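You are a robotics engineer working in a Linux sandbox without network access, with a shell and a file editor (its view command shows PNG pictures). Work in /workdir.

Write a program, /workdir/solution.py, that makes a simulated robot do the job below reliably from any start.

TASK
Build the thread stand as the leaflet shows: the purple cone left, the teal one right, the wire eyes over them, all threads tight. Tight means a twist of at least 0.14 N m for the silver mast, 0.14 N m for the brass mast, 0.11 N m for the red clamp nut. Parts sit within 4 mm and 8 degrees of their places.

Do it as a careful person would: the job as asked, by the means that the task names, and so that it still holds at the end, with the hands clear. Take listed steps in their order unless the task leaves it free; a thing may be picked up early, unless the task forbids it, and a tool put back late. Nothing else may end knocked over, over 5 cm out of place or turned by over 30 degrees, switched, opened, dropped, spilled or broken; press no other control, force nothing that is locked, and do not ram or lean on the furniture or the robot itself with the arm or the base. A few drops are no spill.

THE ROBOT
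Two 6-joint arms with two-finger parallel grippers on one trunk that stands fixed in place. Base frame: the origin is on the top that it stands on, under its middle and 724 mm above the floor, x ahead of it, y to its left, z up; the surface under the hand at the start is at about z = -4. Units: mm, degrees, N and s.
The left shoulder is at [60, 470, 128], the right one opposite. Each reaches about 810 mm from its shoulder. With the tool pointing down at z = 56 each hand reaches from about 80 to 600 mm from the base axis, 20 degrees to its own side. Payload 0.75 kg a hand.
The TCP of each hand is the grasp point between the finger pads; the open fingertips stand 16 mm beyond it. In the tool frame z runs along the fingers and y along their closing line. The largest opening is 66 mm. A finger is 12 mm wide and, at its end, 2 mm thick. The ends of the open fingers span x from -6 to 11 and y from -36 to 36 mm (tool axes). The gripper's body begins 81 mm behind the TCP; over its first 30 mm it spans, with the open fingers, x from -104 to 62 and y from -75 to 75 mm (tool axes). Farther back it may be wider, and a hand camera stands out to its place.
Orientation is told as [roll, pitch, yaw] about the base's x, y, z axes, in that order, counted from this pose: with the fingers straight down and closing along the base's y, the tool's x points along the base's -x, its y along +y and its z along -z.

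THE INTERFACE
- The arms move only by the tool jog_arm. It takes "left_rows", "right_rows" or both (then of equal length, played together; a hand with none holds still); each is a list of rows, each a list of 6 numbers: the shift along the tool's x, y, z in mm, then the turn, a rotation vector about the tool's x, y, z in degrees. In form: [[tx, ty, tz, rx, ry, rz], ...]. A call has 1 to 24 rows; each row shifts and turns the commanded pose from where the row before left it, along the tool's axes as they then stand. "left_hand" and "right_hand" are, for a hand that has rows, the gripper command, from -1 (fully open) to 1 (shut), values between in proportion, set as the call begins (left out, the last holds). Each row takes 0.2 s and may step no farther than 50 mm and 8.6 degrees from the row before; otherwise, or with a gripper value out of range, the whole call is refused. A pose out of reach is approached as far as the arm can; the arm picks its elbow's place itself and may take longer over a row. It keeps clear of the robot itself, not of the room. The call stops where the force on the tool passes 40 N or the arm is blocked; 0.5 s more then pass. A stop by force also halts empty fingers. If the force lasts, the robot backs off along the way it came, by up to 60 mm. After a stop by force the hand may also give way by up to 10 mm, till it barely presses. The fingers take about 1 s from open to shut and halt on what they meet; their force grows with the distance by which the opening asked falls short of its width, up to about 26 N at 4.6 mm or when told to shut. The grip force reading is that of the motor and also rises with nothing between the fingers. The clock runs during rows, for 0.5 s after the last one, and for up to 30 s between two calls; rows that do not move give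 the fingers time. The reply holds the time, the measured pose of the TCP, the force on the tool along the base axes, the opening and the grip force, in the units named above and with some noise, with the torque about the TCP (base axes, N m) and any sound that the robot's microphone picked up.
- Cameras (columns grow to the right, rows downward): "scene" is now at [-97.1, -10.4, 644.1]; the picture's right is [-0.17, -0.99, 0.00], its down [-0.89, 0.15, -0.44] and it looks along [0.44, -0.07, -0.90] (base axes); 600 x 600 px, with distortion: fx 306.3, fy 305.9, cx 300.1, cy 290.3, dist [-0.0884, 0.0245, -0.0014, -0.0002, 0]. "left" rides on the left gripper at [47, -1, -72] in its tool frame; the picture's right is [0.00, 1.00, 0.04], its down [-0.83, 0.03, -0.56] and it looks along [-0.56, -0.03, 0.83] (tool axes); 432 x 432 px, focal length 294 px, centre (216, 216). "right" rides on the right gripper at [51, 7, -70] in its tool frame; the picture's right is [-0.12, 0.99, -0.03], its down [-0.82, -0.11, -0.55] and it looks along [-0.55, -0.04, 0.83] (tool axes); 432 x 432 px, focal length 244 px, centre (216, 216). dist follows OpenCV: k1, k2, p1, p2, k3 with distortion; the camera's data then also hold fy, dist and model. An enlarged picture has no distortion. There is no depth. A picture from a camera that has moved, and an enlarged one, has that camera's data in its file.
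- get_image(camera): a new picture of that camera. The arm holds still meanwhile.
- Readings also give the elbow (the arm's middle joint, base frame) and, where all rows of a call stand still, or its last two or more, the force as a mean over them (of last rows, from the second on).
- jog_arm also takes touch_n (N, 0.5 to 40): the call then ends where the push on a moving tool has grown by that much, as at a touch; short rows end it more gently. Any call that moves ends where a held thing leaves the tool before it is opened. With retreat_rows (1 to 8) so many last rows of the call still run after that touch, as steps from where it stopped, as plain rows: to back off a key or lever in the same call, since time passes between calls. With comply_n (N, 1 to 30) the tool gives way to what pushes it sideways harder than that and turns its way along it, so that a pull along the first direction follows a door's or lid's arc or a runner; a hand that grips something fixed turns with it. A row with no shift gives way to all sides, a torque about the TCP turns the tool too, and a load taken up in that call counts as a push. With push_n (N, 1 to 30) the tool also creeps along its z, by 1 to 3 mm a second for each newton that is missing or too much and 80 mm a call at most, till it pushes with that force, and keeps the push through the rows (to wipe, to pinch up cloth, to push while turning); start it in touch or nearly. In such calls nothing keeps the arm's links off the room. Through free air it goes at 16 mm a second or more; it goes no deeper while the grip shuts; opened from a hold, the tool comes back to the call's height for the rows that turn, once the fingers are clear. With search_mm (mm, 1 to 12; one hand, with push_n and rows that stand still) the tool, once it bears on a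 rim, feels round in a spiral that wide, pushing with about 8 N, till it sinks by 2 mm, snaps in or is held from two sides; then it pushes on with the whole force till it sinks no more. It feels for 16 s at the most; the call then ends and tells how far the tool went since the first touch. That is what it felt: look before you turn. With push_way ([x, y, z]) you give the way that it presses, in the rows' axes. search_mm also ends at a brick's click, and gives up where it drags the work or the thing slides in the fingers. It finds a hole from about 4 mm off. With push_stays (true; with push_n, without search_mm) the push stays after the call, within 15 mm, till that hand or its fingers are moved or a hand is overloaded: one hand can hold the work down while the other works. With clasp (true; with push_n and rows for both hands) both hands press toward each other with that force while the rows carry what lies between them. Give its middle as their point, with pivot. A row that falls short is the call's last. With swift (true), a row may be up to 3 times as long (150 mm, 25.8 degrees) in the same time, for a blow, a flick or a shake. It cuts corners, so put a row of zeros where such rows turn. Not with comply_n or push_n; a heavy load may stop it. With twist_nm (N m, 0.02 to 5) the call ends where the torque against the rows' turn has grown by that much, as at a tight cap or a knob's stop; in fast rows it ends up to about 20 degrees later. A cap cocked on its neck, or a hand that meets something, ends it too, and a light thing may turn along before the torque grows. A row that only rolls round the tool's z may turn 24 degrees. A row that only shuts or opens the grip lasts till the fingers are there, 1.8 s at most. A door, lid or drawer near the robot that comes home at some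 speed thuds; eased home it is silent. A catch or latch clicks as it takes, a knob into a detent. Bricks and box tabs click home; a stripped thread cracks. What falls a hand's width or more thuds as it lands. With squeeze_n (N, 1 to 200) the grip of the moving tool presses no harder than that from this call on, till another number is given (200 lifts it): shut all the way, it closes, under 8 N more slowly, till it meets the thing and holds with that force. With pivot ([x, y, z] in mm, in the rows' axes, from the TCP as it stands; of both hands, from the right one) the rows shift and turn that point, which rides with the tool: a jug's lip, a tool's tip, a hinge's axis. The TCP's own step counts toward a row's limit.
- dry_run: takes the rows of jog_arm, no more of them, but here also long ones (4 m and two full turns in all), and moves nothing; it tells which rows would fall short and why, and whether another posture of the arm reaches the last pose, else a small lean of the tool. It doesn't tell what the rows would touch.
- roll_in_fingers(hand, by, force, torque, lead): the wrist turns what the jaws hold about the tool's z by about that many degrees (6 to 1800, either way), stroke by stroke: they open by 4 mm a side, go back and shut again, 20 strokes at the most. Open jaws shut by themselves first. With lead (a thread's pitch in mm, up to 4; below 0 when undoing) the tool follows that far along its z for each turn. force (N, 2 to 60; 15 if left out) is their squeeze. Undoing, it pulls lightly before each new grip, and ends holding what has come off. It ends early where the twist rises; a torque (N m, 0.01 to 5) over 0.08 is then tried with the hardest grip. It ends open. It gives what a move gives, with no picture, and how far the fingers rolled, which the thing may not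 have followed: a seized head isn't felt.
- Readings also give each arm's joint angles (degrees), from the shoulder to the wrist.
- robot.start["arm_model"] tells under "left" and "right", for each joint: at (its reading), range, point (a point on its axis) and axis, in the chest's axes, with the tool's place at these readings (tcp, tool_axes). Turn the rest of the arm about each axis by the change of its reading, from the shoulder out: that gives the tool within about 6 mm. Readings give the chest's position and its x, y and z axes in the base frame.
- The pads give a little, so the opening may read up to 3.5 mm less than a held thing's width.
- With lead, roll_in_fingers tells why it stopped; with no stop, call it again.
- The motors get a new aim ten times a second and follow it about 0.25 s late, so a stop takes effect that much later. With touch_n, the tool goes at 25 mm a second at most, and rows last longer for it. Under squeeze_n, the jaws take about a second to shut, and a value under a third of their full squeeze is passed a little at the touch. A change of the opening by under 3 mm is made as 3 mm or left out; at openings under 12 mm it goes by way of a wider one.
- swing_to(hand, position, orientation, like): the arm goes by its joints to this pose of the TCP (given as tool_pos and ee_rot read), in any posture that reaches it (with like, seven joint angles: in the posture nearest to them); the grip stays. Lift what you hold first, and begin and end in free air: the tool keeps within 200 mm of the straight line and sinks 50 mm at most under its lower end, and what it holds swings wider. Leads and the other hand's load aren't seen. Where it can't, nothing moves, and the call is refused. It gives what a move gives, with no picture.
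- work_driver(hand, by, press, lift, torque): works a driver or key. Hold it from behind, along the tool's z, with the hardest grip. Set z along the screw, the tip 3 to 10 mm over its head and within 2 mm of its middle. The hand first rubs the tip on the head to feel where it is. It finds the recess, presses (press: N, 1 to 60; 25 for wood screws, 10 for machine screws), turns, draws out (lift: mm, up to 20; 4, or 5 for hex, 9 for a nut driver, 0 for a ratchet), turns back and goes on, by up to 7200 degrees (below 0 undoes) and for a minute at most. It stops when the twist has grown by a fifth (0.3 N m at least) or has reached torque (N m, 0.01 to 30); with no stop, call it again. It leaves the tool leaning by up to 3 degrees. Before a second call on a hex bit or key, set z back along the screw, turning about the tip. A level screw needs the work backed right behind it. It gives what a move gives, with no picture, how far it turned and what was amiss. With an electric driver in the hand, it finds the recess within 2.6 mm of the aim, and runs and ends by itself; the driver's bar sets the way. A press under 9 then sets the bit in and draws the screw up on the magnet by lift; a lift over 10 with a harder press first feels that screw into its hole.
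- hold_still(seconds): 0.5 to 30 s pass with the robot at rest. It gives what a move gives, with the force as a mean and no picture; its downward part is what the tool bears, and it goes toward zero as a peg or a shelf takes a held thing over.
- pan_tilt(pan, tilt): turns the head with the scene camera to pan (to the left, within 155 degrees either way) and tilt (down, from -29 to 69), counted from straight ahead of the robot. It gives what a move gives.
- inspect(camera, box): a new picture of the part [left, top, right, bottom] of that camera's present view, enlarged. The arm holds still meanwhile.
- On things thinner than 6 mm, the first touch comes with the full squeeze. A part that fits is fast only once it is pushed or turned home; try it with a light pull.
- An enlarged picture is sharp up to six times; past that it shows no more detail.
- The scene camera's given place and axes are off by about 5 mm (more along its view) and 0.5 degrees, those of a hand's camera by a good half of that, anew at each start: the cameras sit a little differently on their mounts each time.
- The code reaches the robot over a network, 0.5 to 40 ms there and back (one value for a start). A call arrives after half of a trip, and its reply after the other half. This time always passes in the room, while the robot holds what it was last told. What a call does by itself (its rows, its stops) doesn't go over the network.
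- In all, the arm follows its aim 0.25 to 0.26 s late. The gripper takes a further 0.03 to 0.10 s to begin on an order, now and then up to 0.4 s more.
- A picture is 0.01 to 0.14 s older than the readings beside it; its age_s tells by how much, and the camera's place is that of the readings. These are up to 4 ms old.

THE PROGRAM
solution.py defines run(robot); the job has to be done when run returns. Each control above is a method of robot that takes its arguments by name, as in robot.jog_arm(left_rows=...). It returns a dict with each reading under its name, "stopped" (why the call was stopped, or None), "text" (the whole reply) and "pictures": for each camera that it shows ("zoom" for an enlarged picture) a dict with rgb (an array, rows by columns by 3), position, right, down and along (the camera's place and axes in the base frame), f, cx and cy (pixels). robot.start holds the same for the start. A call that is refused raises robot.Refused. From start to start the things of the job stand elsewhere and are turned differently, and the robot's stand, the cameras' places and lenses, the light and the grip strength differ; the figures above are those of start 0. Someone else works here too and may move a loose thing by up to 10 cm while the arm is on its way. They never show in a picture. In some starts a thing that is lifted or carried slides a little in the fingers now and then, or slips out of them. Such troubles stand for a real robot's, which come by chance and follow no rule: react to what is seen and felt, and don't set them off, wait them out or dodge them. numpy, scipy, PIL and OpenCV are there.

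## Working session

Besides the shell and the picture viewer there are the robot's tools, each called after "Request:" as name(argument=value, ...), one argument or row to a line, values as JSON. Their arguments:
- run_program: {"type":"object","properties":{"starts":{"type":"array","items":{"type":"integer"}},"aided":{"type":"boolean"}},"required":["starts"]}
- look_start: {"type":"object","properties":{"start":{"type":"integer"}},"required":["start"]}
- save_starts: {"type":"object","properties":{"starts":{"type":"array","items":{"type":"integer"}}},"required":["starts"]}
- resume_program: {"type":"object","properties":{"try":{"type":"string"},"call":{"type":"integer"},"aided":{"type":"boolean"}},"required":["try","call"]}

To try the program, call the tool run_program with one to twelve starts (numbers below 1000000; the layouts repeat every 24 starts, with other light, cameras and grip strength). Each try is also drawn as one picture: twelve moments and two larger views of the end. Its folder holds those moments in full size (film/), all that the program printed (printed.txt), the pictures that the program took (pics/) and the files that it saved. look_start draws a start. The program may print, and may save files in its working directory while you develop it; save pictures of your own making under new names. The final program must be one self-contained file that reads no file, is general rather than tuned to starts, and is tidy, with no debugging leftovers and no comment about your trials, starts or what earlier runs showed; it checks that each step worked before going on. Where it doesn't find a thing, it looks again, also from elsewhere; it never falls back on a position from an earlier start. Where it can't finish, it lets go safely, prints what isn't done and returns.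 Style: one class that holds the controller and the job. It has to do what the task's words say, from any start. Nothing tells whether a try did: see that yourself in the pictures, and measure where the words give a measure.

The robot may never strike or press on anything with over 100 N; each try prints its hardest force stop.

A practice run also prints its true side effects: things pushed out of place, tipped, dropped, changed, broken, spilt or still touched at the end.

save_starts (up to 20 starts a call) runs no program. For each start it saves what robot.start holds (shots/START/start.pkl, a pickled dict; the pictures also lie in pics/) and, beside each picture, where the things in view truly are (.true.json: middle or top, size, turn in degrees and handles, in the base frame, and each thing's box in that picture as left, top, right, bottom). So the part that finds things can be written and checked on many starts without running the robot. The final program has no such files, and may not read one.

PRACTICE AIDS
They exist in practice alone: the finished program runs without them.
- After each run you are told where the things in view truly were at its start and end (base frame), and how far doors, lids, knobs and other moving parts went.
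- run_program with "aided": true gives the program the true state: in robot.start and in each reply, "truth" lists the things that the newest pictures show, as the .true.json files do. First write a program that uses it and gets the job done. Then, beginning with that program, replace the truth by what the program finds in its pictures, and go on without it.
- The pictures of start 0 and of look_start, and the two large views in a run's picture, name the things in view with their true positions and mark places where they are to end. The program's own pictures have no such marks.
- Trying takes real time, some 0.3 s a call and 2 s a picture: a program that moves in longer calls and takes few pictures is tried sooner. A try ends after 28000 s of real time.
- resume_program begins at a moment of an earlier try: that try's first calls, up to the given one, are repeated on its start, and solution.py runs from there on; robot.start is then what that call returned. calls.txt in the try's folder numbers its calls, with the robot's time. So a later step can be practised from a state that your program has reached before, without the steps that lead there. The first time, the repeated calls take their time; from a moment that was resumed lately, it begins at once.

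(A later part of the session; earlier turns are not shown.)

Request:
run_program(
  starts=[0,2,5,6,7,9,10,12,14,15,17,19],
  aided=true,
)

```text
start 0: the program ran to its end; ended at 11 s after 32 calls; force stops 0; side effects: none; picture: runs/010_start0/film.png
truly, at the start (base frame, mm): thread guide bar middle [148.0, -37.0, 13.0], turned 90.0 degrees; wooden spindle middle [150.0, 135.0, 67.0], turned 101.0 degrees; cone saucer middle [173.0, 233.0, 14.0], turned 70.0 degrees; purple serger cone middle [346.0, 271.0, 58.0], turned -178.0 degrees; wooden spindle middle [148.0, -208.0, 67.0], turned -121.0 degrees; cone saucer middle [189.0, -335.0, 14.0], turned 56.0 degrees; teal serger cone middle [276.0, -439.0, 15.0], turned 159.0 degrees; silver mast middle [304.0, -214.0, 65.0], turned 180.0 degrees; brass mast middle [333.0, 130.0, 66.0], turned -40.0 degrees; red clamp nut middle [151.0, -153.0, 16.0], turned 109.0 degrees; thread stand foot middle [280.0, -38.0, 24.0], turned -90.0 degrees; thread stand parts board middle [235.0, -37.0, 11.0], turned -90.0 degrees; leaflet middle [479.0, -399.0, 128.0], turned -90.0 degrees; iron heat dial middle [735.0, -36.0, 233.0], turned to 0.0 degrees (shut 0.0, open 270.0); iron middle [735.0, -21.0, 230.0], turned -90.0 degrees
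truly, at the end (base frame, mm): thread guide bar middle [148.0, -37.0, 13.0], turned 90.0 degrees; wooden spindle middle [150.0, 135.0, 67.0], turned 101.0 degrees; cone saucer middle [173.0, 233.0, 14.0], turned 70.0 degrees; purple serger cone middle [346.0, 271.0, 58.0], turned -178.0 degrees; wooden spindle middle [148.0, -208.0, 67.0], turned -121.0 degrees; cone saucer middle [189.0, -335.0, 14.0], turned 56.0 degrees; teal serger cone middle [276.0, -439.0, 15.0], turned 159.0 degrees; silver mast middle [304.0, -214.0, 65.0], turned 180.0 degrees; brass mast middle [333.0, 130.0, 66.0], turned -40.0 degrees; red clamp nut middle [151.0, -153.0, 16.0], turned 109.0 degrees; leaflet middle [479.0, -399.0, 128.0], turned -90.0 degrees; orange t-shirt middle [252.0, -704.0, 21.0], its own corners (two of the hem, then the upper outer ends) [[270.0, -712.0, -3.0], [236.0, -653.0, -3.0], [215.0, -616.0, 1.0], [318.0, -777.0, -4.0]], the middle of its top edge [252.0, -589.0, -3.0], 24% lying open; thread stand foot middle [280.0, -38.0, 24.0], turned -90.0 degrees; thread stand parts board middle [235.0, -37.0, 11.0], turned -90.0 degrees
truly, parts that move: iron heat dial turns from 0 (shut) to 270 (open) degrees: 0 at the start, 0 to 0 on the way, 0 at the end

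start 2: the program ran to its end; ended at 11 s after 32 calls; force stops 0; side effects: none; picture: runs/010_start2/film.png
truly, at the start (base frame, mm): thread guide bar middle [141.0, -95.0, 15.0], turned 102.0 degrees; wooden spindle middle [75.0, 82.0, 71.0], turned 73.0 degrees; cone saucer middle [187.0, 259.0, 15.0], turned -147.0 degrees; purple serger cone middle [195.0, 72.0, 62.0], turned 121.0 degrees; wooden spindle middle [185.0, -268.0, 71.0], turned 128.0 degrees; cone saucer middle [202.0, -330.0, 16.0], turned 50.0 degrees; teal serger cone middle [377.0, -314.0, 62.0], turned -160.0 degrees; silver mast middle [294.0, 89.0, 70.0], turned 43.0 degrees; brass mast middle [344.0, -186.0, 71.0], turned 105.0 degrees; red clamp nut middle [313.0, -358.0, 18.0], turned 90.0 degrees; thread stand foot middle [274.0, -61.0, 27.0], turned -76.0 degrees; thread stand parts board middle [228.0, -73.0, 13.0], turned -76.0 degrees; leaflet middle [555.0, -347.0, 130.0], turned -75.0 degrees; iron heat dial middle [712.0, 54.0, 231.0], turned to 0.0 degrees (shut 0.0, open 270.0); iron middle [709.0, 67.0, 228.0], turned -76.0 degrees
truly, at the end (base frame, mm): thread guide bar middle [141.0, -95.0, 15.0], turned 102.0 degrees; wooden spindle middle [75.0, 82.0, 71.0], turned 73.0 degrees; cone saucer middle [187.0, 259.0, 15.0], turned -147.0 degrees; purple serger cone middle [195.0, 72.0, 62.0], turned 121.0 degrees; wooden spindle middle [185.0, -268.0, 71.0], turned 128.0 degrees; cone saucer middle [202.0, -330.0, 16.0], turned 50.0 degrees; teal serger cone middle [377.0, -314.0, 62.0], turned -160.0 degrees; silver mast middle [294.0, 89.0, 70.0], turned 43.0 degrees; brass mast middle [344.0, -186.0, 71.0], turned 105.0 degrees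; red clamp nut middle [313.0, -358.0, 18.0], turned 90.0 degrees; leaflet middle [555.0, -347.0, 130.0], turned -75.0 degrees; thread stand parts board middle [228.0, -73.0, 13.0], turned -76.0 degrees; thread stand foot middle [274.0, -61.0, 27.0], turned -76.0 degrees; orange t-shirt middle [411.0, -714.0, 23.0], its own corners (two of the hem, then the upper outer ends) [[430.0, -717.0, -2.0], [383.0, -669.0, -2.0], [353.0, -639.0, 2.0], [493.0, -768.0, -2.0]], the middle of its top edge [383.0, -603.0, -1.0], 24% lying open
truly, parts that move: iron heat dial turns from 0 (shut) to 270 (open) degrees: 0 at the start, 0 to 0 on the way, 0 at the end

start 5: the program ran to its end; ended at 11 s after 32 calls; force stops 0; side effects: none; picture: runs/010_start5/film.png
truly, at the start (base frame, mm): thread guide bar middle [145.0, -52.0, 16.0], turned 101.0 degrees; wooden spindle middle [126.0, 108.0, 69.0], turned 64.0 degrees; cone saucer middle [146.0, 226.0, 17.0], turned 65.0 degrees; purple serger cone middle [336.0, -286.0, 60.0], turned -66.0 degrees; wooden spindle middle [135.0, -238.0, 69.0], turned -8.0 degrees; cone saucer middle [169.0, -320.0, 17.0], turned -87.0 degrees; teal serger cone middle [268.0, 178.0, 60.0], turned 68.0 degrees; silver mast middle [294.0, 124.0, 67.0], turned 16.0 degrees; brass mast middle [336.0, -187.0, 68.0], turned 89.0 degrees; red clamp nut middle [190.0, -180.0, 19.0], turned 98.0 degrees; thread stand foot middle [269.0, -48.0, 27.0], turned -85.0 degrees; thread stand parts board middle [225.0, -52.0, 14.0], turned -85.0 degrees; leaflet middle [504.0, -405.0, 132.0], turned -85.0 degrees; iron heat dial middle [722.0, -3.0, 233.0], turned to 0.0 degrees (shut 0.0, open 270.0); iron middle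 [721.0, 11.0, 230.0], turned -85.0 degrees
truly, at the end (base frame, mm): thread guide bar middle [145.0, -52.0, 16.0], turned 101.0 degrees; wooden spindle middle [126.0, 108.0, 69.0], turned 64.0 degrees; cone saucer middle [146.0, 226.0, 17.0], turned 65.0 degrees; purple serger cone middle [336.0, -286.0, 60.0], turned -66.0 degrees; wooden spindle middle [135.0, -238.0, 69.0], turned -8.0 degrees; cone saucer middle [169.0, -320.0, 17.0], turned -87.0 degrees; teal serger cone middle [268.0, 178.0, 60.0], turned 68.0 degrees; silver mast middle [294.0, 124.0, 67.0], turned 16.0 degrees; brass mast middle [336.0, -187.0, 68.0], turned 89.0 degrees; red clamp nut middle [190.0, -180.0, 19.0], turned 98.0 degrees; leaflet middle [504.0, -405.0, 132.0], turned -85.0 degrees; orange t-shirt middle [305.0, -714.0, 25.0], its own corners (two of the hem, then the upper outer ends) [[323.0, -720.0, 0.0], [284.0, -665.0, 0.0], [259.0, -631.0, 4.0], [377.0, -780.0, 0.0]], the middle of its top edge [294.0, -599.0, 0.0], 24% lying open; thread stand foot middle [269.0, -48.0, 27.0], turned -85.0 degrees; thread stand parts board middle [225.0, -52.0, 14.0], turned -85.0 degrees
truly, parts that move: iron heat dial turns from 0 (shut) to 270 (open) degrees: 0 at the start, 0 to 0 on the way, 0 at the end

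start 6: the program ran to its end; ended at 11 s after 32 calls; force stops 0; side effects: none; picture: runs/010_start6/film.png
truly, at the start (base frame, mm): thread guide bar middle [155.0, -10.0, 13.0], turned 99.0 degrees; wooden spindle middle [111.0, 153.0, 68.0], turned -79.0 degrees; cone saucer middle [241.0, 284.0, 14.0], turned 93.0 degrees; purple serger cone middle [228.0, 168.0, 59.0], turned -168.0 degrees; wooden spindle middle [176.0, -189.0, 68.0], turned -90.0 degrees; cone saucer middle [225.0, -345.0, 9.0], turned 161.0 degrees; teal serger cone middle [328.0, -238.0, 59.0], turned -70.0 degrees; silver mast middle [344.0, -109.0, 66.0], turned 105.0 degrees; brass mast middle [297.0, 145.0, 67.0], turned -68.0 degrees; red clamp nut middle [351.0, 154.0, 10.0], turned -175.0 degrees; thread stand foot middle [274.0, 6.0, 25.0], turned -79.0 degrees; thread stand parts board middle [229.0, -2.0, 11.0], turned -79.0 degrees; leaflet middle [546.0, -301.0, 128.0], turned -81.0 degrees; iron heat dial middle [720.0, 95.0, 239.0], turned to 0.0 degrees (shut 0.0, open 270.0); iron middle [716.0, 110.0, 235.0], turned -79.0 degrees
truly, at the end (base frame, mm): thread guide bar middle [155.0, -10.0, 13.0], turned 99.0 degrees; wooden spindle middle [111.0, 153.0, 68.0], turned -79.0 degrees; cone saucer middle [241.0, 284.0, 14.0], turned 93.0 degrees; purple serger cone middle [228.0, 168.0, 59.0], turned -168.0 degrees; wooden spindle middle [176.0, -189.0, 68.0], turned -90.0 degrees; cone saucer middle [225.0, -345.0, 9.0], turned 161.0 degrees; teal serger cone middle [328.0, -238.0, 59.0], turned -70.0 degrees; silver mast middle [344.0, -109.0, 66.0], turned 105.0 degrees; brass mast middle [297.0, 145.0, 67.0], turned -68.0 degrees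; red clamp nut middle [351.0, 154.0, 10.0], turned -175.0 degrees; leaflet middle [546.0, -301.0, 128.0], turned -81.0 degrees; orange t-shirt middle [374.0, -653.0, 22.0], its own corners (two of the hem, then the upper outer ends) [[393.0, -657.0, -3.0], [349.0, -606.0, -3.0], [321.0, -574.0, 1.0], [453.0, -712.0, -3.0]], the middle of its top edge [352.0, -540.0, -3.0], 24% lying open
truly, parts that move: iron heat dial turns from 0 (shut) to 270 (open) degrees: 0 at the start, 0 to 0 on the way, 0 at the end

start 7: the program ran to its end; ended at 12 s after 32 calls; force stops 0; side effects: none; picture: runs/010_start7/film.png
truly, at the start (base frame, mm): thread guide bar middle [128.0, -68.0, 14.0], turned 96.0 degrees; wooden spindle middle [97.0, 109.0, 67.0], turned -113.0 degrees; cone saucer middle [26.0, 165.0, 11.0], turned 123.0 degrees; purple serger cone middle [258.0, 234.0, 58.0], turned -146.0 degrees; wooden spindle middle [143.0, -226.0, 67.0], turned -157.0 degrees; cone saucer middle [186.0, -332.0, 15.0], turned 113.0 degrees; teal serger cone middle [303.0, -294.0, 58.0], turned -21.0 degrees; silver mast middle [284.0, 110.0, 66.0], turned 40.0 degrees; brass mast middle [308.0, -185.0, 67.0], turned 94.0 degrees; red clamp nut middle [176.0, -226.0, 18.0], turned 60.0 degrees; leaflet middle [503.0, -388.0, 130.0], turned -83.0 degrees; orange t-shirt middle [315.0, -704.0, 23.0], its own corners (two of the hem, then the upper outer ends) [[334.0, -709.0, -1.0], [292.0, -656.0, -1.0], [266.0, -623.0, 3.0], [390.0, -767.0, -2.0]], the middle of its top edge [299.0, -590.0, -1.0], 24% lying open; cream pillowcase middle [747.0, -362.0, 160.0], its own corners [[606.0, -196.0, 157.0], [607.0, -203.0, 159.0], [605.0, -202.0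, 161.0], [613.0, -197.0, 162.0]], 28% lying open
truly, at the end (base frame, mm): thread guide bar middle [128.0, -68.0, 14.0], turned 96.0 degrees; wooden spindle middle [97.0, 109.0, 67.0], turned -113.0 degrees; cone saucer middle [26.0, 165.0, 11.0], turned 123.0 degrees; purple serger cone middle [258.0, 234.0, 58.0], turned -146.0 degrees; wooden spindle middle [143.0, -226.0, 67.0], turned -157.0 degrees; cone saucer middle [186.0, -332.0, 15.0], turned 113.0 degrees; teal serger cone middle [303.0, -294.0, 58.0], turned -21.0 degrees; silver mast middle [284.0, 110.0, 66.0], turned 40.0 degrees; brass mast middle [308.0, -185.0, 67.0], turned 94.0 degrees; red clamp nut middle [176.0, -226.0, 18.0], turned 60.0 degrees; leaflet middle [503.0, -388.0, 130.0], turned -83.0 degrees; orange t-shirt middle [315.0, -704.0, 23.0], its own corners (two of the hem, then the upper outer ends) [[334.0, -709.0, -1.0], [292.0, -656.0, -1.0], [266.0, -623.0, 3.0], [390.0, -767.0, -2.0]], the middle of its top edge [299.0, -590.0, -1.0], 24% lying open; thread stand foot middle [248.0, -41.0, 26.0], turned -82.0 degrees; thread stand parts board middle [204.0, -47.0, 12.0], turned -82.0 degrees

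start 9: the program ran to its end; ended at 11 s after 32 calls; force stops 0; side effects: none; picture: runs/010_start9/film.png
truly, at the start (base frame, mm): thread guide bar middle [137.0, -47.0, 10.0], turned 96.0 degrees; wooden spindle middle [144.0, 144.0, 66.0], turned 93.0 degrees; cone saucer middle [353.0, 176.0, 9.0], turned -176.0 degrees; purple serger cone middle [297.0, -318.0, 56.0], turned 41.0 degrees; wooden spindle middle [154.0, -213.0, 66.0], turned 88.0 degrees; cone saucer middle [212.0, -352.0, 11.0], turned 4.0 degrees; teal serger cone middle [287.0, 254.0, 56.0], turned 18.0 degrees; silver mast middle [300.0, 133.0, 64.0], turned -171.0 degrees; brass mast middle [327.0, -197.0, 65.0], turned 74.0 degrees; red clamp nut middle [212.0, -238.0, 14.0], turned 105.0 degrees; thread stand foot middle [273.0, -26.0, 22.0], turned -85.0 degrees; thread stand parts board middle [226.0, -30.0, 8.0], turned -85.0 degrees; leaflet middle [511.0, -390.0, 125.0], turned -86.0 degrees; iron heat dial middle [724.0, 18.0, 230.0], turned to 0.0 degrees (shut 0.0, open 270.0); iron middle [723.0, 33.0, 227.0], turned -85.0 degrees
truly, at the end (base frame, mm): thread guide bar middle [137.0, -47.0, 10.0], turned 96.0 degrees; wooden spindle middle [144.0, 144.0, 66.0], turned 93.0 degrees; cone saucer middle [353.0, 176.0, 9.0], turned -176.0 degrees; purple serger cone middle [297.0, -318.0, 56.0], turned 41.0 degrees; wooden spindle middle [154.0, -213.0, 66.0], turned 88.0 degrees; cone saucer middle [212.0, -352.0, 11.0], turned 4.0 degrees; teal serger cone middle [287.0, 254.0, 56.0], turned 18.0 degrees; silver mast middle [300.0, 133.0, 64.0], turned -171.0 degrees; brass mast middle [327.0, -197.0, 65.0], turned 74.0 degrees; red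 clamp nut middle [212.0, -238.0, 14.0], turned 105.0 degrees; leaflet middle [511.0, -390.0, 125.0], turned -86.0 degrees; orange t-shirt middle [306.0, -692.0, 19.0], its own corners (two of the hem, then the upper outer ends) [[324.0, -698.0, -6.0], [285.0, -643.0, -6.0], [261.0, -609.0, -2.0], [378.0, -758.0, -6.0]], the middle of its top edge [295.0, -578.0, -6.0], 24% lying open; thread stand foot middle [273.0, -26.0, 22.0], turned -85.0 degrees
truly, parts that move: iron heat dial turns from 0 (shut) to 270 (open) degrees: 0 at the start, 0 to 0 on the way, 0 at the end

start 10: the program crashed; ended at 0 s after 1 calls; force stops 0; side effects: none; picture: runs/010_start10/film.png
truly, at the start (base frame, mm): thread guide bar middle [140.0, -131.0, 7.0], turned -88.0 degrees; wooden spindle middle [130.0, 85.0, 59.0], turned -163.0 degrees; cone saucer middle [352.0, 219.0, 3.0], turned 75.0 degrees; purple serger cone middle [230.0, 212.0, 51.0], turned -137.0 degrees; wooden spindle middle [165.0, -226.0, 59.0], turned 72.0 degrees; cone saucer middle [228.0, -311.0, 8.0], turned 116.0 degrees; teal serger cone middle [311.0, -446.0, 9.0], turned 2.0 degrees; silver mast middle [306.0, 119.0, 58.0], turned 173.0 degrees; brass mast middle [344.0, -180.0, 59.0], turned -105.0 degrees; red clamp nut middle [216.0, -246.0, 10.0], turned 150.0 degrees; thread stand foot middle [275.0, -46.0, 18.0], turned -84.0 degrees; thread stand parts board middle [231.0, -51.0, 5.0], turned -84.0 degrees; leaflet middle [521.0, -432.0, 123.0], turned -84.0 degrees; cream pillowcase middle [764.0, -384.0, 153.0], its own corners [[628.0, -213.0, 150.0], [629.0, -220.0, 152.0], [627.0, -219.0, 154.0], [635.0, -214.0, 155.0]], 28% lying open; orange t-shirt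 middle [321.0, -711.0, 16.0], its own corners (two of the hem, then the upper outer ends) [[339.0, -717.0, -9.0], [300.0, -663.0, -9.0], [274.0, -629.0, -5.0], [394.0, -777.0, -9.0]], the middle of its top edge [309.0, -597.0, -8.0], 24% lying open; ironing board middle [758.0, -288.0, -291.0], turned -84.0 degrees
truly, at the end (base frame, mm): thread guide bar middle [140.0, -131.0, 7.0], turned -88.0 degrees; wooden spindle middle [130.0, 85.0, 59.0], turned -163.0 degrees; cone saucer middle [352.0, 219.0, 3.0], turned 75.0 degrees; purple serger cone middle [230.0, 212.0, 51.0], turned -137.0 degrees; wooden spindle middle [165.0, -226.0, 59.0], turned 72.0 degrees; cone saucer middle [228.0, -311.0, 8.0], turned 116.0 degrees; teal serger cone middle [311.0, -446.0, 9.0], turned 2.0 degrees; silver mast middle [306.0, 119.0, 58.0], turned 173.0 degrees; brass mast middle [344.0, -180.0, 59.0], turned -105.0 degrees; red clamp nut middle [216.0, -246.0, 10.0], turned 150.0 degrees; thread stand foot middle [275.0, -46.0, 18.0], turned -84.0 degrees; thread stand parts board middle [231.0, -51.0, 5.0], turned -84.0 degrees; leaflet middle [521.0, -432.0, 123.0], turned -84.0 degrees; cream pillowcase middle [764.0, -384.0, 153.0], its own corners [[628.0, -213.0, 150.0], [629.0, -220.0, 152.0], [627.0, -219.0, 154.0], [635.0, -214.0, 155.0]], 28% lying open; orange t-shirt middle [321.0, -711.0, 16.0], its own corners (two of the hem, then the upper outer ends) [[339.0, -717.0, -9.0], [300.0, -663.0, -9.0], [274.0, -629.0, -5.0], [394.0, -777.0, -9.0]], the middle of its top edge [309.0, -597.0, -8.0], 24% lying open; ironing board middle [758.0, -288.0, -291.0], turned -84.0 degrees
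Traceback (most recent call last):
  File "solution.py", line 398, in run
    r=robot.jog_arm(**{sd+'_rows':rows})
Refused: row 1 steps farther than a row can; nothing moved

start 12: the program ran to its end; ended at 11 s after 32 calls; force stops 0; side effects: none; picture: runs/010_start12/film.png
truly, at the start (base frame, mm): thread guide bar middle [131.0, -90.0, 11.0], turned 107.0 degrees; wooden spindle middle [91.0, 132.0, 67.0], turned 71.0 degrees; cone saucer middle [125.0, 257.0, 12.0], turned -48.0 degrees; purple serger cone middle [264.0, 281.0, 58.0], turned -17.0 degrees; wooden spindle middle [154.0, -217.0, 67.0], turned 38.0 degrees; cone saucer middle [208.0, -352.0, 12.0], turned 137.0 degrees; teal serger cone middle [283.0, -226.0, 58.0], turned 94.0 degrees; silver mast middle [279.0, 120.0, 66.0], turned 46.0 degrees; brass mast middle [342.0, -171.0, 66.0], turned -146.0 degrees; red clamp nut middle [209.0, -172.0, 15.0], turned 159.0 degrees; thread stand foot middle [255.0, -19.0, 23.0], turned -80.0 degrees; thread stand parts board middle [209.0, -27.0, 10.0], turned -80.0 degrees; leaflet middle [530.0, -347.0, 126.0], turned -80.0 degrees; iron middle [698.0, 82.0, 225.0], turned -80.0 degrees; orange t-shirt middle [350.0, -678.0, 20.0], its own corners (two of the hem, then the upper outer ends) [[369.0, -683.0, -5.0], [325.0, -631.0, -5.0], [297.0, -600.0, -1.0], [428.0, -738.0, -5.0]], the middle of its top edge [329.0, -566.0, -5.0], 24% lying open
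truly, at the end (base frame, mm): thread guide bar middle [131.0, -90.0, 11.0], turned 107.0 degrees; wooden spindle middle [91.0, 132.0, 67.0], turned 71.0 degrees; cone saucer middle [125.0, 257.0, 12.0], turned -48.0 degrees; purple serger cone middle [264.0, 281.0, 58.0], turned -17.0 degrees; wooden spindle middle [154.0, -217.0, 67.0], turned 38.0 degrees; cone saucer middle [208.0, -352.0, 12.0], turned 137.0 degrees; teal serger cone middle [283.0, -226.0, 58.0], turned 94.0 degrees; silver mast middle [279.0, 120.0, 66.0], turned 46.0 degrees; brass mast middle [342.0, -171.0, 66.0], turned -146.0 degrees; red clamp nut middle [209.0, -172.0, 15.0], turned 159.0 degrees; leaflet middle [530.0, -347.0, 126.0], turned -80.0 degrees; orange t-shirt middle [350.0, -678.0, 20.0], its own corners (two of the hem, then the upper outer ends) [[369.0, -683.0, -5.0], [325.0, -631.0, -5.0], [297.0, -600.0, -1.0], [428.0, -738.0, -5.0]], the middle of its top edge [329.0, -566.0, -5.0], 24% lying open; thread stand foot middle [255.0, -19.0, 23.0], turned -80.0 degrees

start 14: the program ran to its end; ended at 11 s after 32 calls; force stops 0; side effects: none; picture: runs/010_start14/film.png
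truly, at the start (base frame, mm): thread guide bar middle [151.0, -106.0, 13.0], turned 105.0 degrees; wooden spindle middle [114.0, 75.0, 68.0], turned -101.0 degrees; cone saucer middle [59.0, 185.0, 14.0], turned -22.0 degrees; purple serger cone middle [340.0, -288.0, 58.0], turned -105.0 degrees; wooden spindle middle [190.0, -266.0, 68.0], turned -101.0 degrees; cone saucer middle [265.0, -299.0, 14.0], turned -10.0 degrees; teal serger cone middle [228.0, 166.0, 58.0], turned -71.0 degrees; silver mast middle [315.0, 81.0, 66.0], turned -113.0 degrees; brass mast middle [356.0, -209.0, 67.0], turned -103.0 degrees; red clamp nut middle [149.0, -278.0, 16.0], turned 30.0 degrees; thread stand foot middle [282.0, -67.0, 24.0], turned -77.0 degrees; thread stand parts board middle [237.0, -77.0, 11.0], turned -77.0 degrees; iron heat dial middle [724.0, 38.0, 228.0], turned to 0.0 degrees (shut 0.0, open 270.0); iron middle [721.0, 52.0, 225.0], turned -77.0 degrees; leaflet middle [556.0, -374.0, 128.0], turned -77.0 degrees
truly, at the end (base frame, mm): thread guide bar middle [151.0, -106.0, 13.0], turned 105.0 degrees; wooden spindle middle [114.0, 75.0, 68.0], turned -101.0 degrees; cone saucer middle [59.0, 185.0, 14.0], turned -22.0 degrees; purple serger cone middle [340.0, -288.0, 58.0], turned -105.0 degrees; wooden spindle middle [190.0, -266.0, 68.0], turned -101.0 degrees; cone saucer middle [265.0, -299.0, 14.0], turned -10.0 degrees; teal serger cone middle [228.0, 166.0, 58.0], turned -71.0 degrees; silver mast middle [315.0, 81.0, 66.0], turned -113.0 degrees; brass mast middle [356.0, -209.0, 67.0], turned -103.0 degrees; red clamp nut middle [149.0, -278.0, 16.0], turned 30.0 degrees; leaflet middle [556.0, -374.0, 128.0], turned -77.0 degrees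; thread stand parts board middle [237.0, -77.0, 11.0], turned -77.0 degrees; thread stand foot middle [282.0, -67.0, 24.0], turned -77.0 degrees; orange t-shirt middle [404.0, -722.0, 21.0], its own corners (two of the hem, then the upper outer ends) [[423.0, -726.0, -4.0], [377.0, -676.0, -3.0], [348.0, -645.0, 1.0], [484.0, -778.0, -4.0]], the middle of its top edge [378.0, -610.0, -3.0], 24% lying open
truly, parts that move: iron heat dial turns from 0 (shut) to 270 (open) degrees: 0 at the start, 0 to 0 on the way, 0 at the end

start 15: the program ran to its end; ended at 11 s after 32 calls; force stops 0; side effects: none; picture: runs/010_start15/film.png
truly, at the start (base frame, mm): thread guide bar middle [194.0, -80.0, 9.0], turned -83.0 degrees; wooden spindle middle [182.0, 93.0, 63.0], turned -34.0 degrees; cone saucer middle [374.0, 166.0, 10.0], turned 118.0 degrees; purple serger cone middle [357.0, -356.0, 54.0], turned -156.0 degrees; wooden spindle middle [208.0, -252.0, 63.0], turned -86.0 degrees; cone saucer middle [265.0, -364.0, 10.0], turned -15.0 degrees; teal serger cone middle [198.0, 217.0, 54.0], turned -108.0 degrees; silver mast middle [379.0, -220.0, 62.0], turned 128.0 degrees; brass mast middle [367.0, 99.0, 63.0], turned 56.0 degrees; red clamp nut middle [136.0, -227.0, 4.0], turned -88.0 degrees; thread stand foot middle [327.0, -70.0, 21.0], turned -86.0 degrees; thread stand parts board middle [281.0, -73.0, 7.0], turned -86.0 degrees; leaflet middle [560.0, -381.0, 124.0], turned -85.0 degrees
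truly, at the end (base frame, mm): thread guide bar middle [194.0, -80.0, 9.0], turned -83.0 degrees; wooden spindle middle [182.0, 93.0, 63.0], turned -34.0 degrees; cone saucer middle [374.0, 166.0, 10.0], turned 118.0 degrees; purple serger cone middle [357.0, -356.0, 54.0], turned -156.0 degrees; wooden spindle middle [208.0, -252.0, 63.0], turned -86.0 degrees; cone saucer middle [265.0, -364.0, 10.0], turned -15.0 degrees; teal serger cone middle [198.0, 217.0, 54.0], turned -108.0 degrees; silver mast middle [379.0, -220.0, 62.0], turned 128.0 degrees; brass mast middle [367.0, 99.0, 63.0], turned 56.0 degrees; red clamp nut middle [136.0, -227.0, 4.0], turned -88.0 degrees; leaflet middle [560.0, -381.0, 124.0], turned -85.0 degrees; thread stand parts board middle [281.0, -73.0, 7.0], turned -86.0 degrees; thread stand foot middle [327.0, -70.0, 21.0], turned -86.0 degrees; orange t-shirt middle [352.0, -736.0, 18.0], its own corners (two of the hem, then the upper outer ends) [[370.0, -742.0, -7.0], [332.0, -686.0, -7.0], [308.0, -652.0, -3.0], [423.0, -803.0, -7.0]], the middle of its top edge [343.0, -621.0, -7.0], 24% lying open

start 17: the program ran to its end; ended at 12 s after 32 calls; force stops 0; side effects: none; picture: runs/010_start17/film.png
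truly, at the start (base frame, mm): thread guide bar middle [141.0, -49.0, 11.0], turned 99.0 degrees; wooden spindle middle [92.0, 136.0, 67.0], turned 135.0 degrees; cone saucer middle [263.0, 277.0, 12.0], turned -134.0 degrees; purple serger cone middle [197.0, 261.0, 58.0], turned -97.0 degrees; wooden spindle middle [175.0, -209.0, 67.0], turned 40.0 degrees; cone saucer middle [290.0, -370.0, 0.0], turned 61.0 degrees; teal serger cone middle [295.0, -197.0, 58.0], turned 10.0 degrees; silver mast middle [269.0, 159.0, 65.0], turned 83.0 degrees; brass mast middle [336.0, -172.0, 66.0], turned -2.0 degrees; red clamp nut middle [142.0, -188.0, 15.0], turned -171.0 degrees; thread stand foot middle [265.0, -4.0, 23.0], turned -76.0 degrees; thread stand parts board middle [220.0, -15.0, 9.0], turned -76.0 degrees; leaflet middle [551.0, -323.0, 126.0], turned -76.0 degrees; iron heat dial middle [704.0, 107.0, 232.0], turned to 0.0 degrees (shut 0.0, open 270.0); iron middle [701.0, 122.0, 228.0], turned -76.0 degrees
truly, at the end (base frame, mm): thread guide bar middle [141.0, -49.0, 11.0], turned 99.0 degrees; wooden spindle middle [92.0, 136.0, 67.0], turned 135.0 degrees; cone saucer middle [263.0, 277.0, 12.0], turned -134.0 degrees; purple serger cone middle [197.0, 261.0, 58.0], turned -97.0 degrees; wooden spindle middle [175.0, -209.0, 67.0], turned 40.0 degrees; cone saucer middle [290.0, -370.0, 0.0], turned 61.0 degrees; teal serger cone middle [295.0, -197.0, 58.0], turned 10.0 degrees; silver mast middle [269.0, 159.0, 65.0], turned 83.0 degrees; brass mast middle [336.0, -172.0, 66.0], turned -2.0 degrees; red clamp nut middle [142.0, -188.0, 15.0], turned -171.0 degrees; leaflet middle [551.0, -323.0, 126.0], turned -76.0 degrees; orange t-shirt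 middle [398.0, -658.0, 19.0], its own corners (two of the hem, then the upper outer ends) [[417.0, -661.0, -5.0], [370.0, -612.0, -5.0], [341.0, -582.0, -1.0], [479.0, -712.0, -6.0]], the middle of its top edge [370.0, -546.0, -5.0], 24% lying open
truly, parts that move: iron heat dial turns from 0 (shut) to 270 (open) degrees: 0 at the start, 0 to 0 on the way, 0 at the end

start 19: the program ran to its end; ended at 11 s after 32 calls; force stops 0; side effects: none; picture: runs/010_start19/film.png
truly, at the start (base frame, mm): thread guide bar middle [165.0, -17.0, 10.0], turned 93.0 degrees; wooden spindle middle [143.0, 145.0, 64.0], turned -107.0 degrees; cone saucer middle [277.0, 305.0, 8.0], turned -159.0 degrees; purple serger cone middle [240.0, 221.0, 55.0], turned 126.0 degrees; wooden spindle middle [160.0, -199.0, 64.0], turned -145.0 degrees; cone saucer middle [238.0, -354.0, 7.0], turned -61.0 degrees; teal serger cone middle [334.0, -273.0, 55.0], turned -134.0 degrees; silver mast middle [315.0, 153.0, 63.0], turned -81.0 degrees; brass mast middle [324.0, -193.0, 64.0], turned -152.0 degrees; red clamp nut middle [98.0, -132.0, 8.0], turned -156.0 degrees; thread stand foot middle [283.0, -21.0, 22.0], turned -87.0 degrees; thread stand parts board middle [237.0, -23.0, 8.0], turned -87.0 degrees; leaflet middle [501.0, -370.0, 126.0], turned -87.0 degrees; iron heat dial middle [737.0, 7.0, 232.0], turned to 0.0 degrees (shut 0.0, open 270.0); iron middle [736.0, 22.0, 229.0], turned -87.0 degrees; cream pillowcase middle [752.0, -383.0, 156.0], its own corners [[626.0, -205.0, 153.0], [626.0, -212.0, 155.0], [624.0, -211.0, 157.0], [632.0, -207.0, 157.0]], 28% lying open
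truly, at the end (base frame, mm): thread guide bar middle [165.0, -17.0, 10.0], turned 93.0 degrees; wooden spindle middle [143.0, 145.0, 64.0], turned -107.0 degrees; cone saucer middle [277.0, 305.0, 8.0], turned -159.0 degrees; purple serger cone middle [240.0, 221.0, 55.0], turned 126.0 degrees; wooden spindle middle [160.0, -199.0, 64.0], turned -145.0 degrees; cone saucer middle [238.0, -354.0, 7.0], turned -61.0 degrees; teal serger cone middle [334.0, -273.0, 55.0], turned -134.0 degrees; silver mast middle [315.0, 153.0, 63.0], turned -81.0 degrees; brass mast middle [324.0, -193.0, 64.0], turned -152.0 degrees; red clamp nut middle [98.0, -132.0, 8.0], turned -156.0 degrees; leaflet middle [501.0, -370.0, 126.0], turned -87.0 degrees; orange t-shirt middle [292.0, -687.0, 19.0], its own corners (two of the hem, then the upper outer ends) [[310.0, -694.0, -6.0], [274.0, -637.0, -6.0], [250.0, -602.0, -2.0], [362.0, -756.0, -6.0]], the middle of its top edge [286.0, -572.0, -6.0], 24% lying open
truly, parts that move: iron heat dial turns from 0 (shut) to 270 (open) degrees: 0 at the start, 0 to 0 on the way, 0 at the end
```

```bash
cd /workdir; ls -l --time-style=full-iso runs/010*/survey.pkl | awk '{print $7}' | tr '\n' ' '; python3 - <<'EOF'
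import pickle,glob,numpy as np,cv2
from PIL import Image
ims=[]
for f in sorted(glob.glob('runs/010*/survey.pkl')):
    st,r,truth,out=pickle.load(open(f,'rb')); ims.append(cv2.resize(out['scene'][4]['rgb'][90:540],(400,300),interpolation=cv2.INTER_AREA))
ims+=[cv2.resize(x['rgb'],(400,300),interpolation=cv2.INTER_AREA) for x in (out['scene'][1],out['scene'][3],out['left'][0],out['right'][1])]
Image.fromarray(np.vstack([np.hstack(ims[i*4:i*4+4]) for i in range(4)])).save('pics/m.png')
EOF
```

```text
08:17:02.740271985 08:16:18.520270369 08:16:17.108270317 08:16:50.916271553 08:16:47.396271424 08:17:11.132272291 08:16:46.976360343 08:16:39.732271144 08:16:22.300270507 08:16:22.464270513 08:17:16.312272481 Traceback (most recent call last):
  File "<stdin>", line 7, in <module>
    return _nx.concatenate(arrs, 0, dtype=dtype, casting=casting)
           ~~~~~~~~~~~~~~~^^^^^^^^^^^^^^^^^^^^^^^^^^^^^^^^^^^^^^^
ValueError: all the input array dimensions except for the concatenation axis must match exactly, but along dimension 1, the array at index 0 has size 1600 and the array at index 3 has size 1200
```

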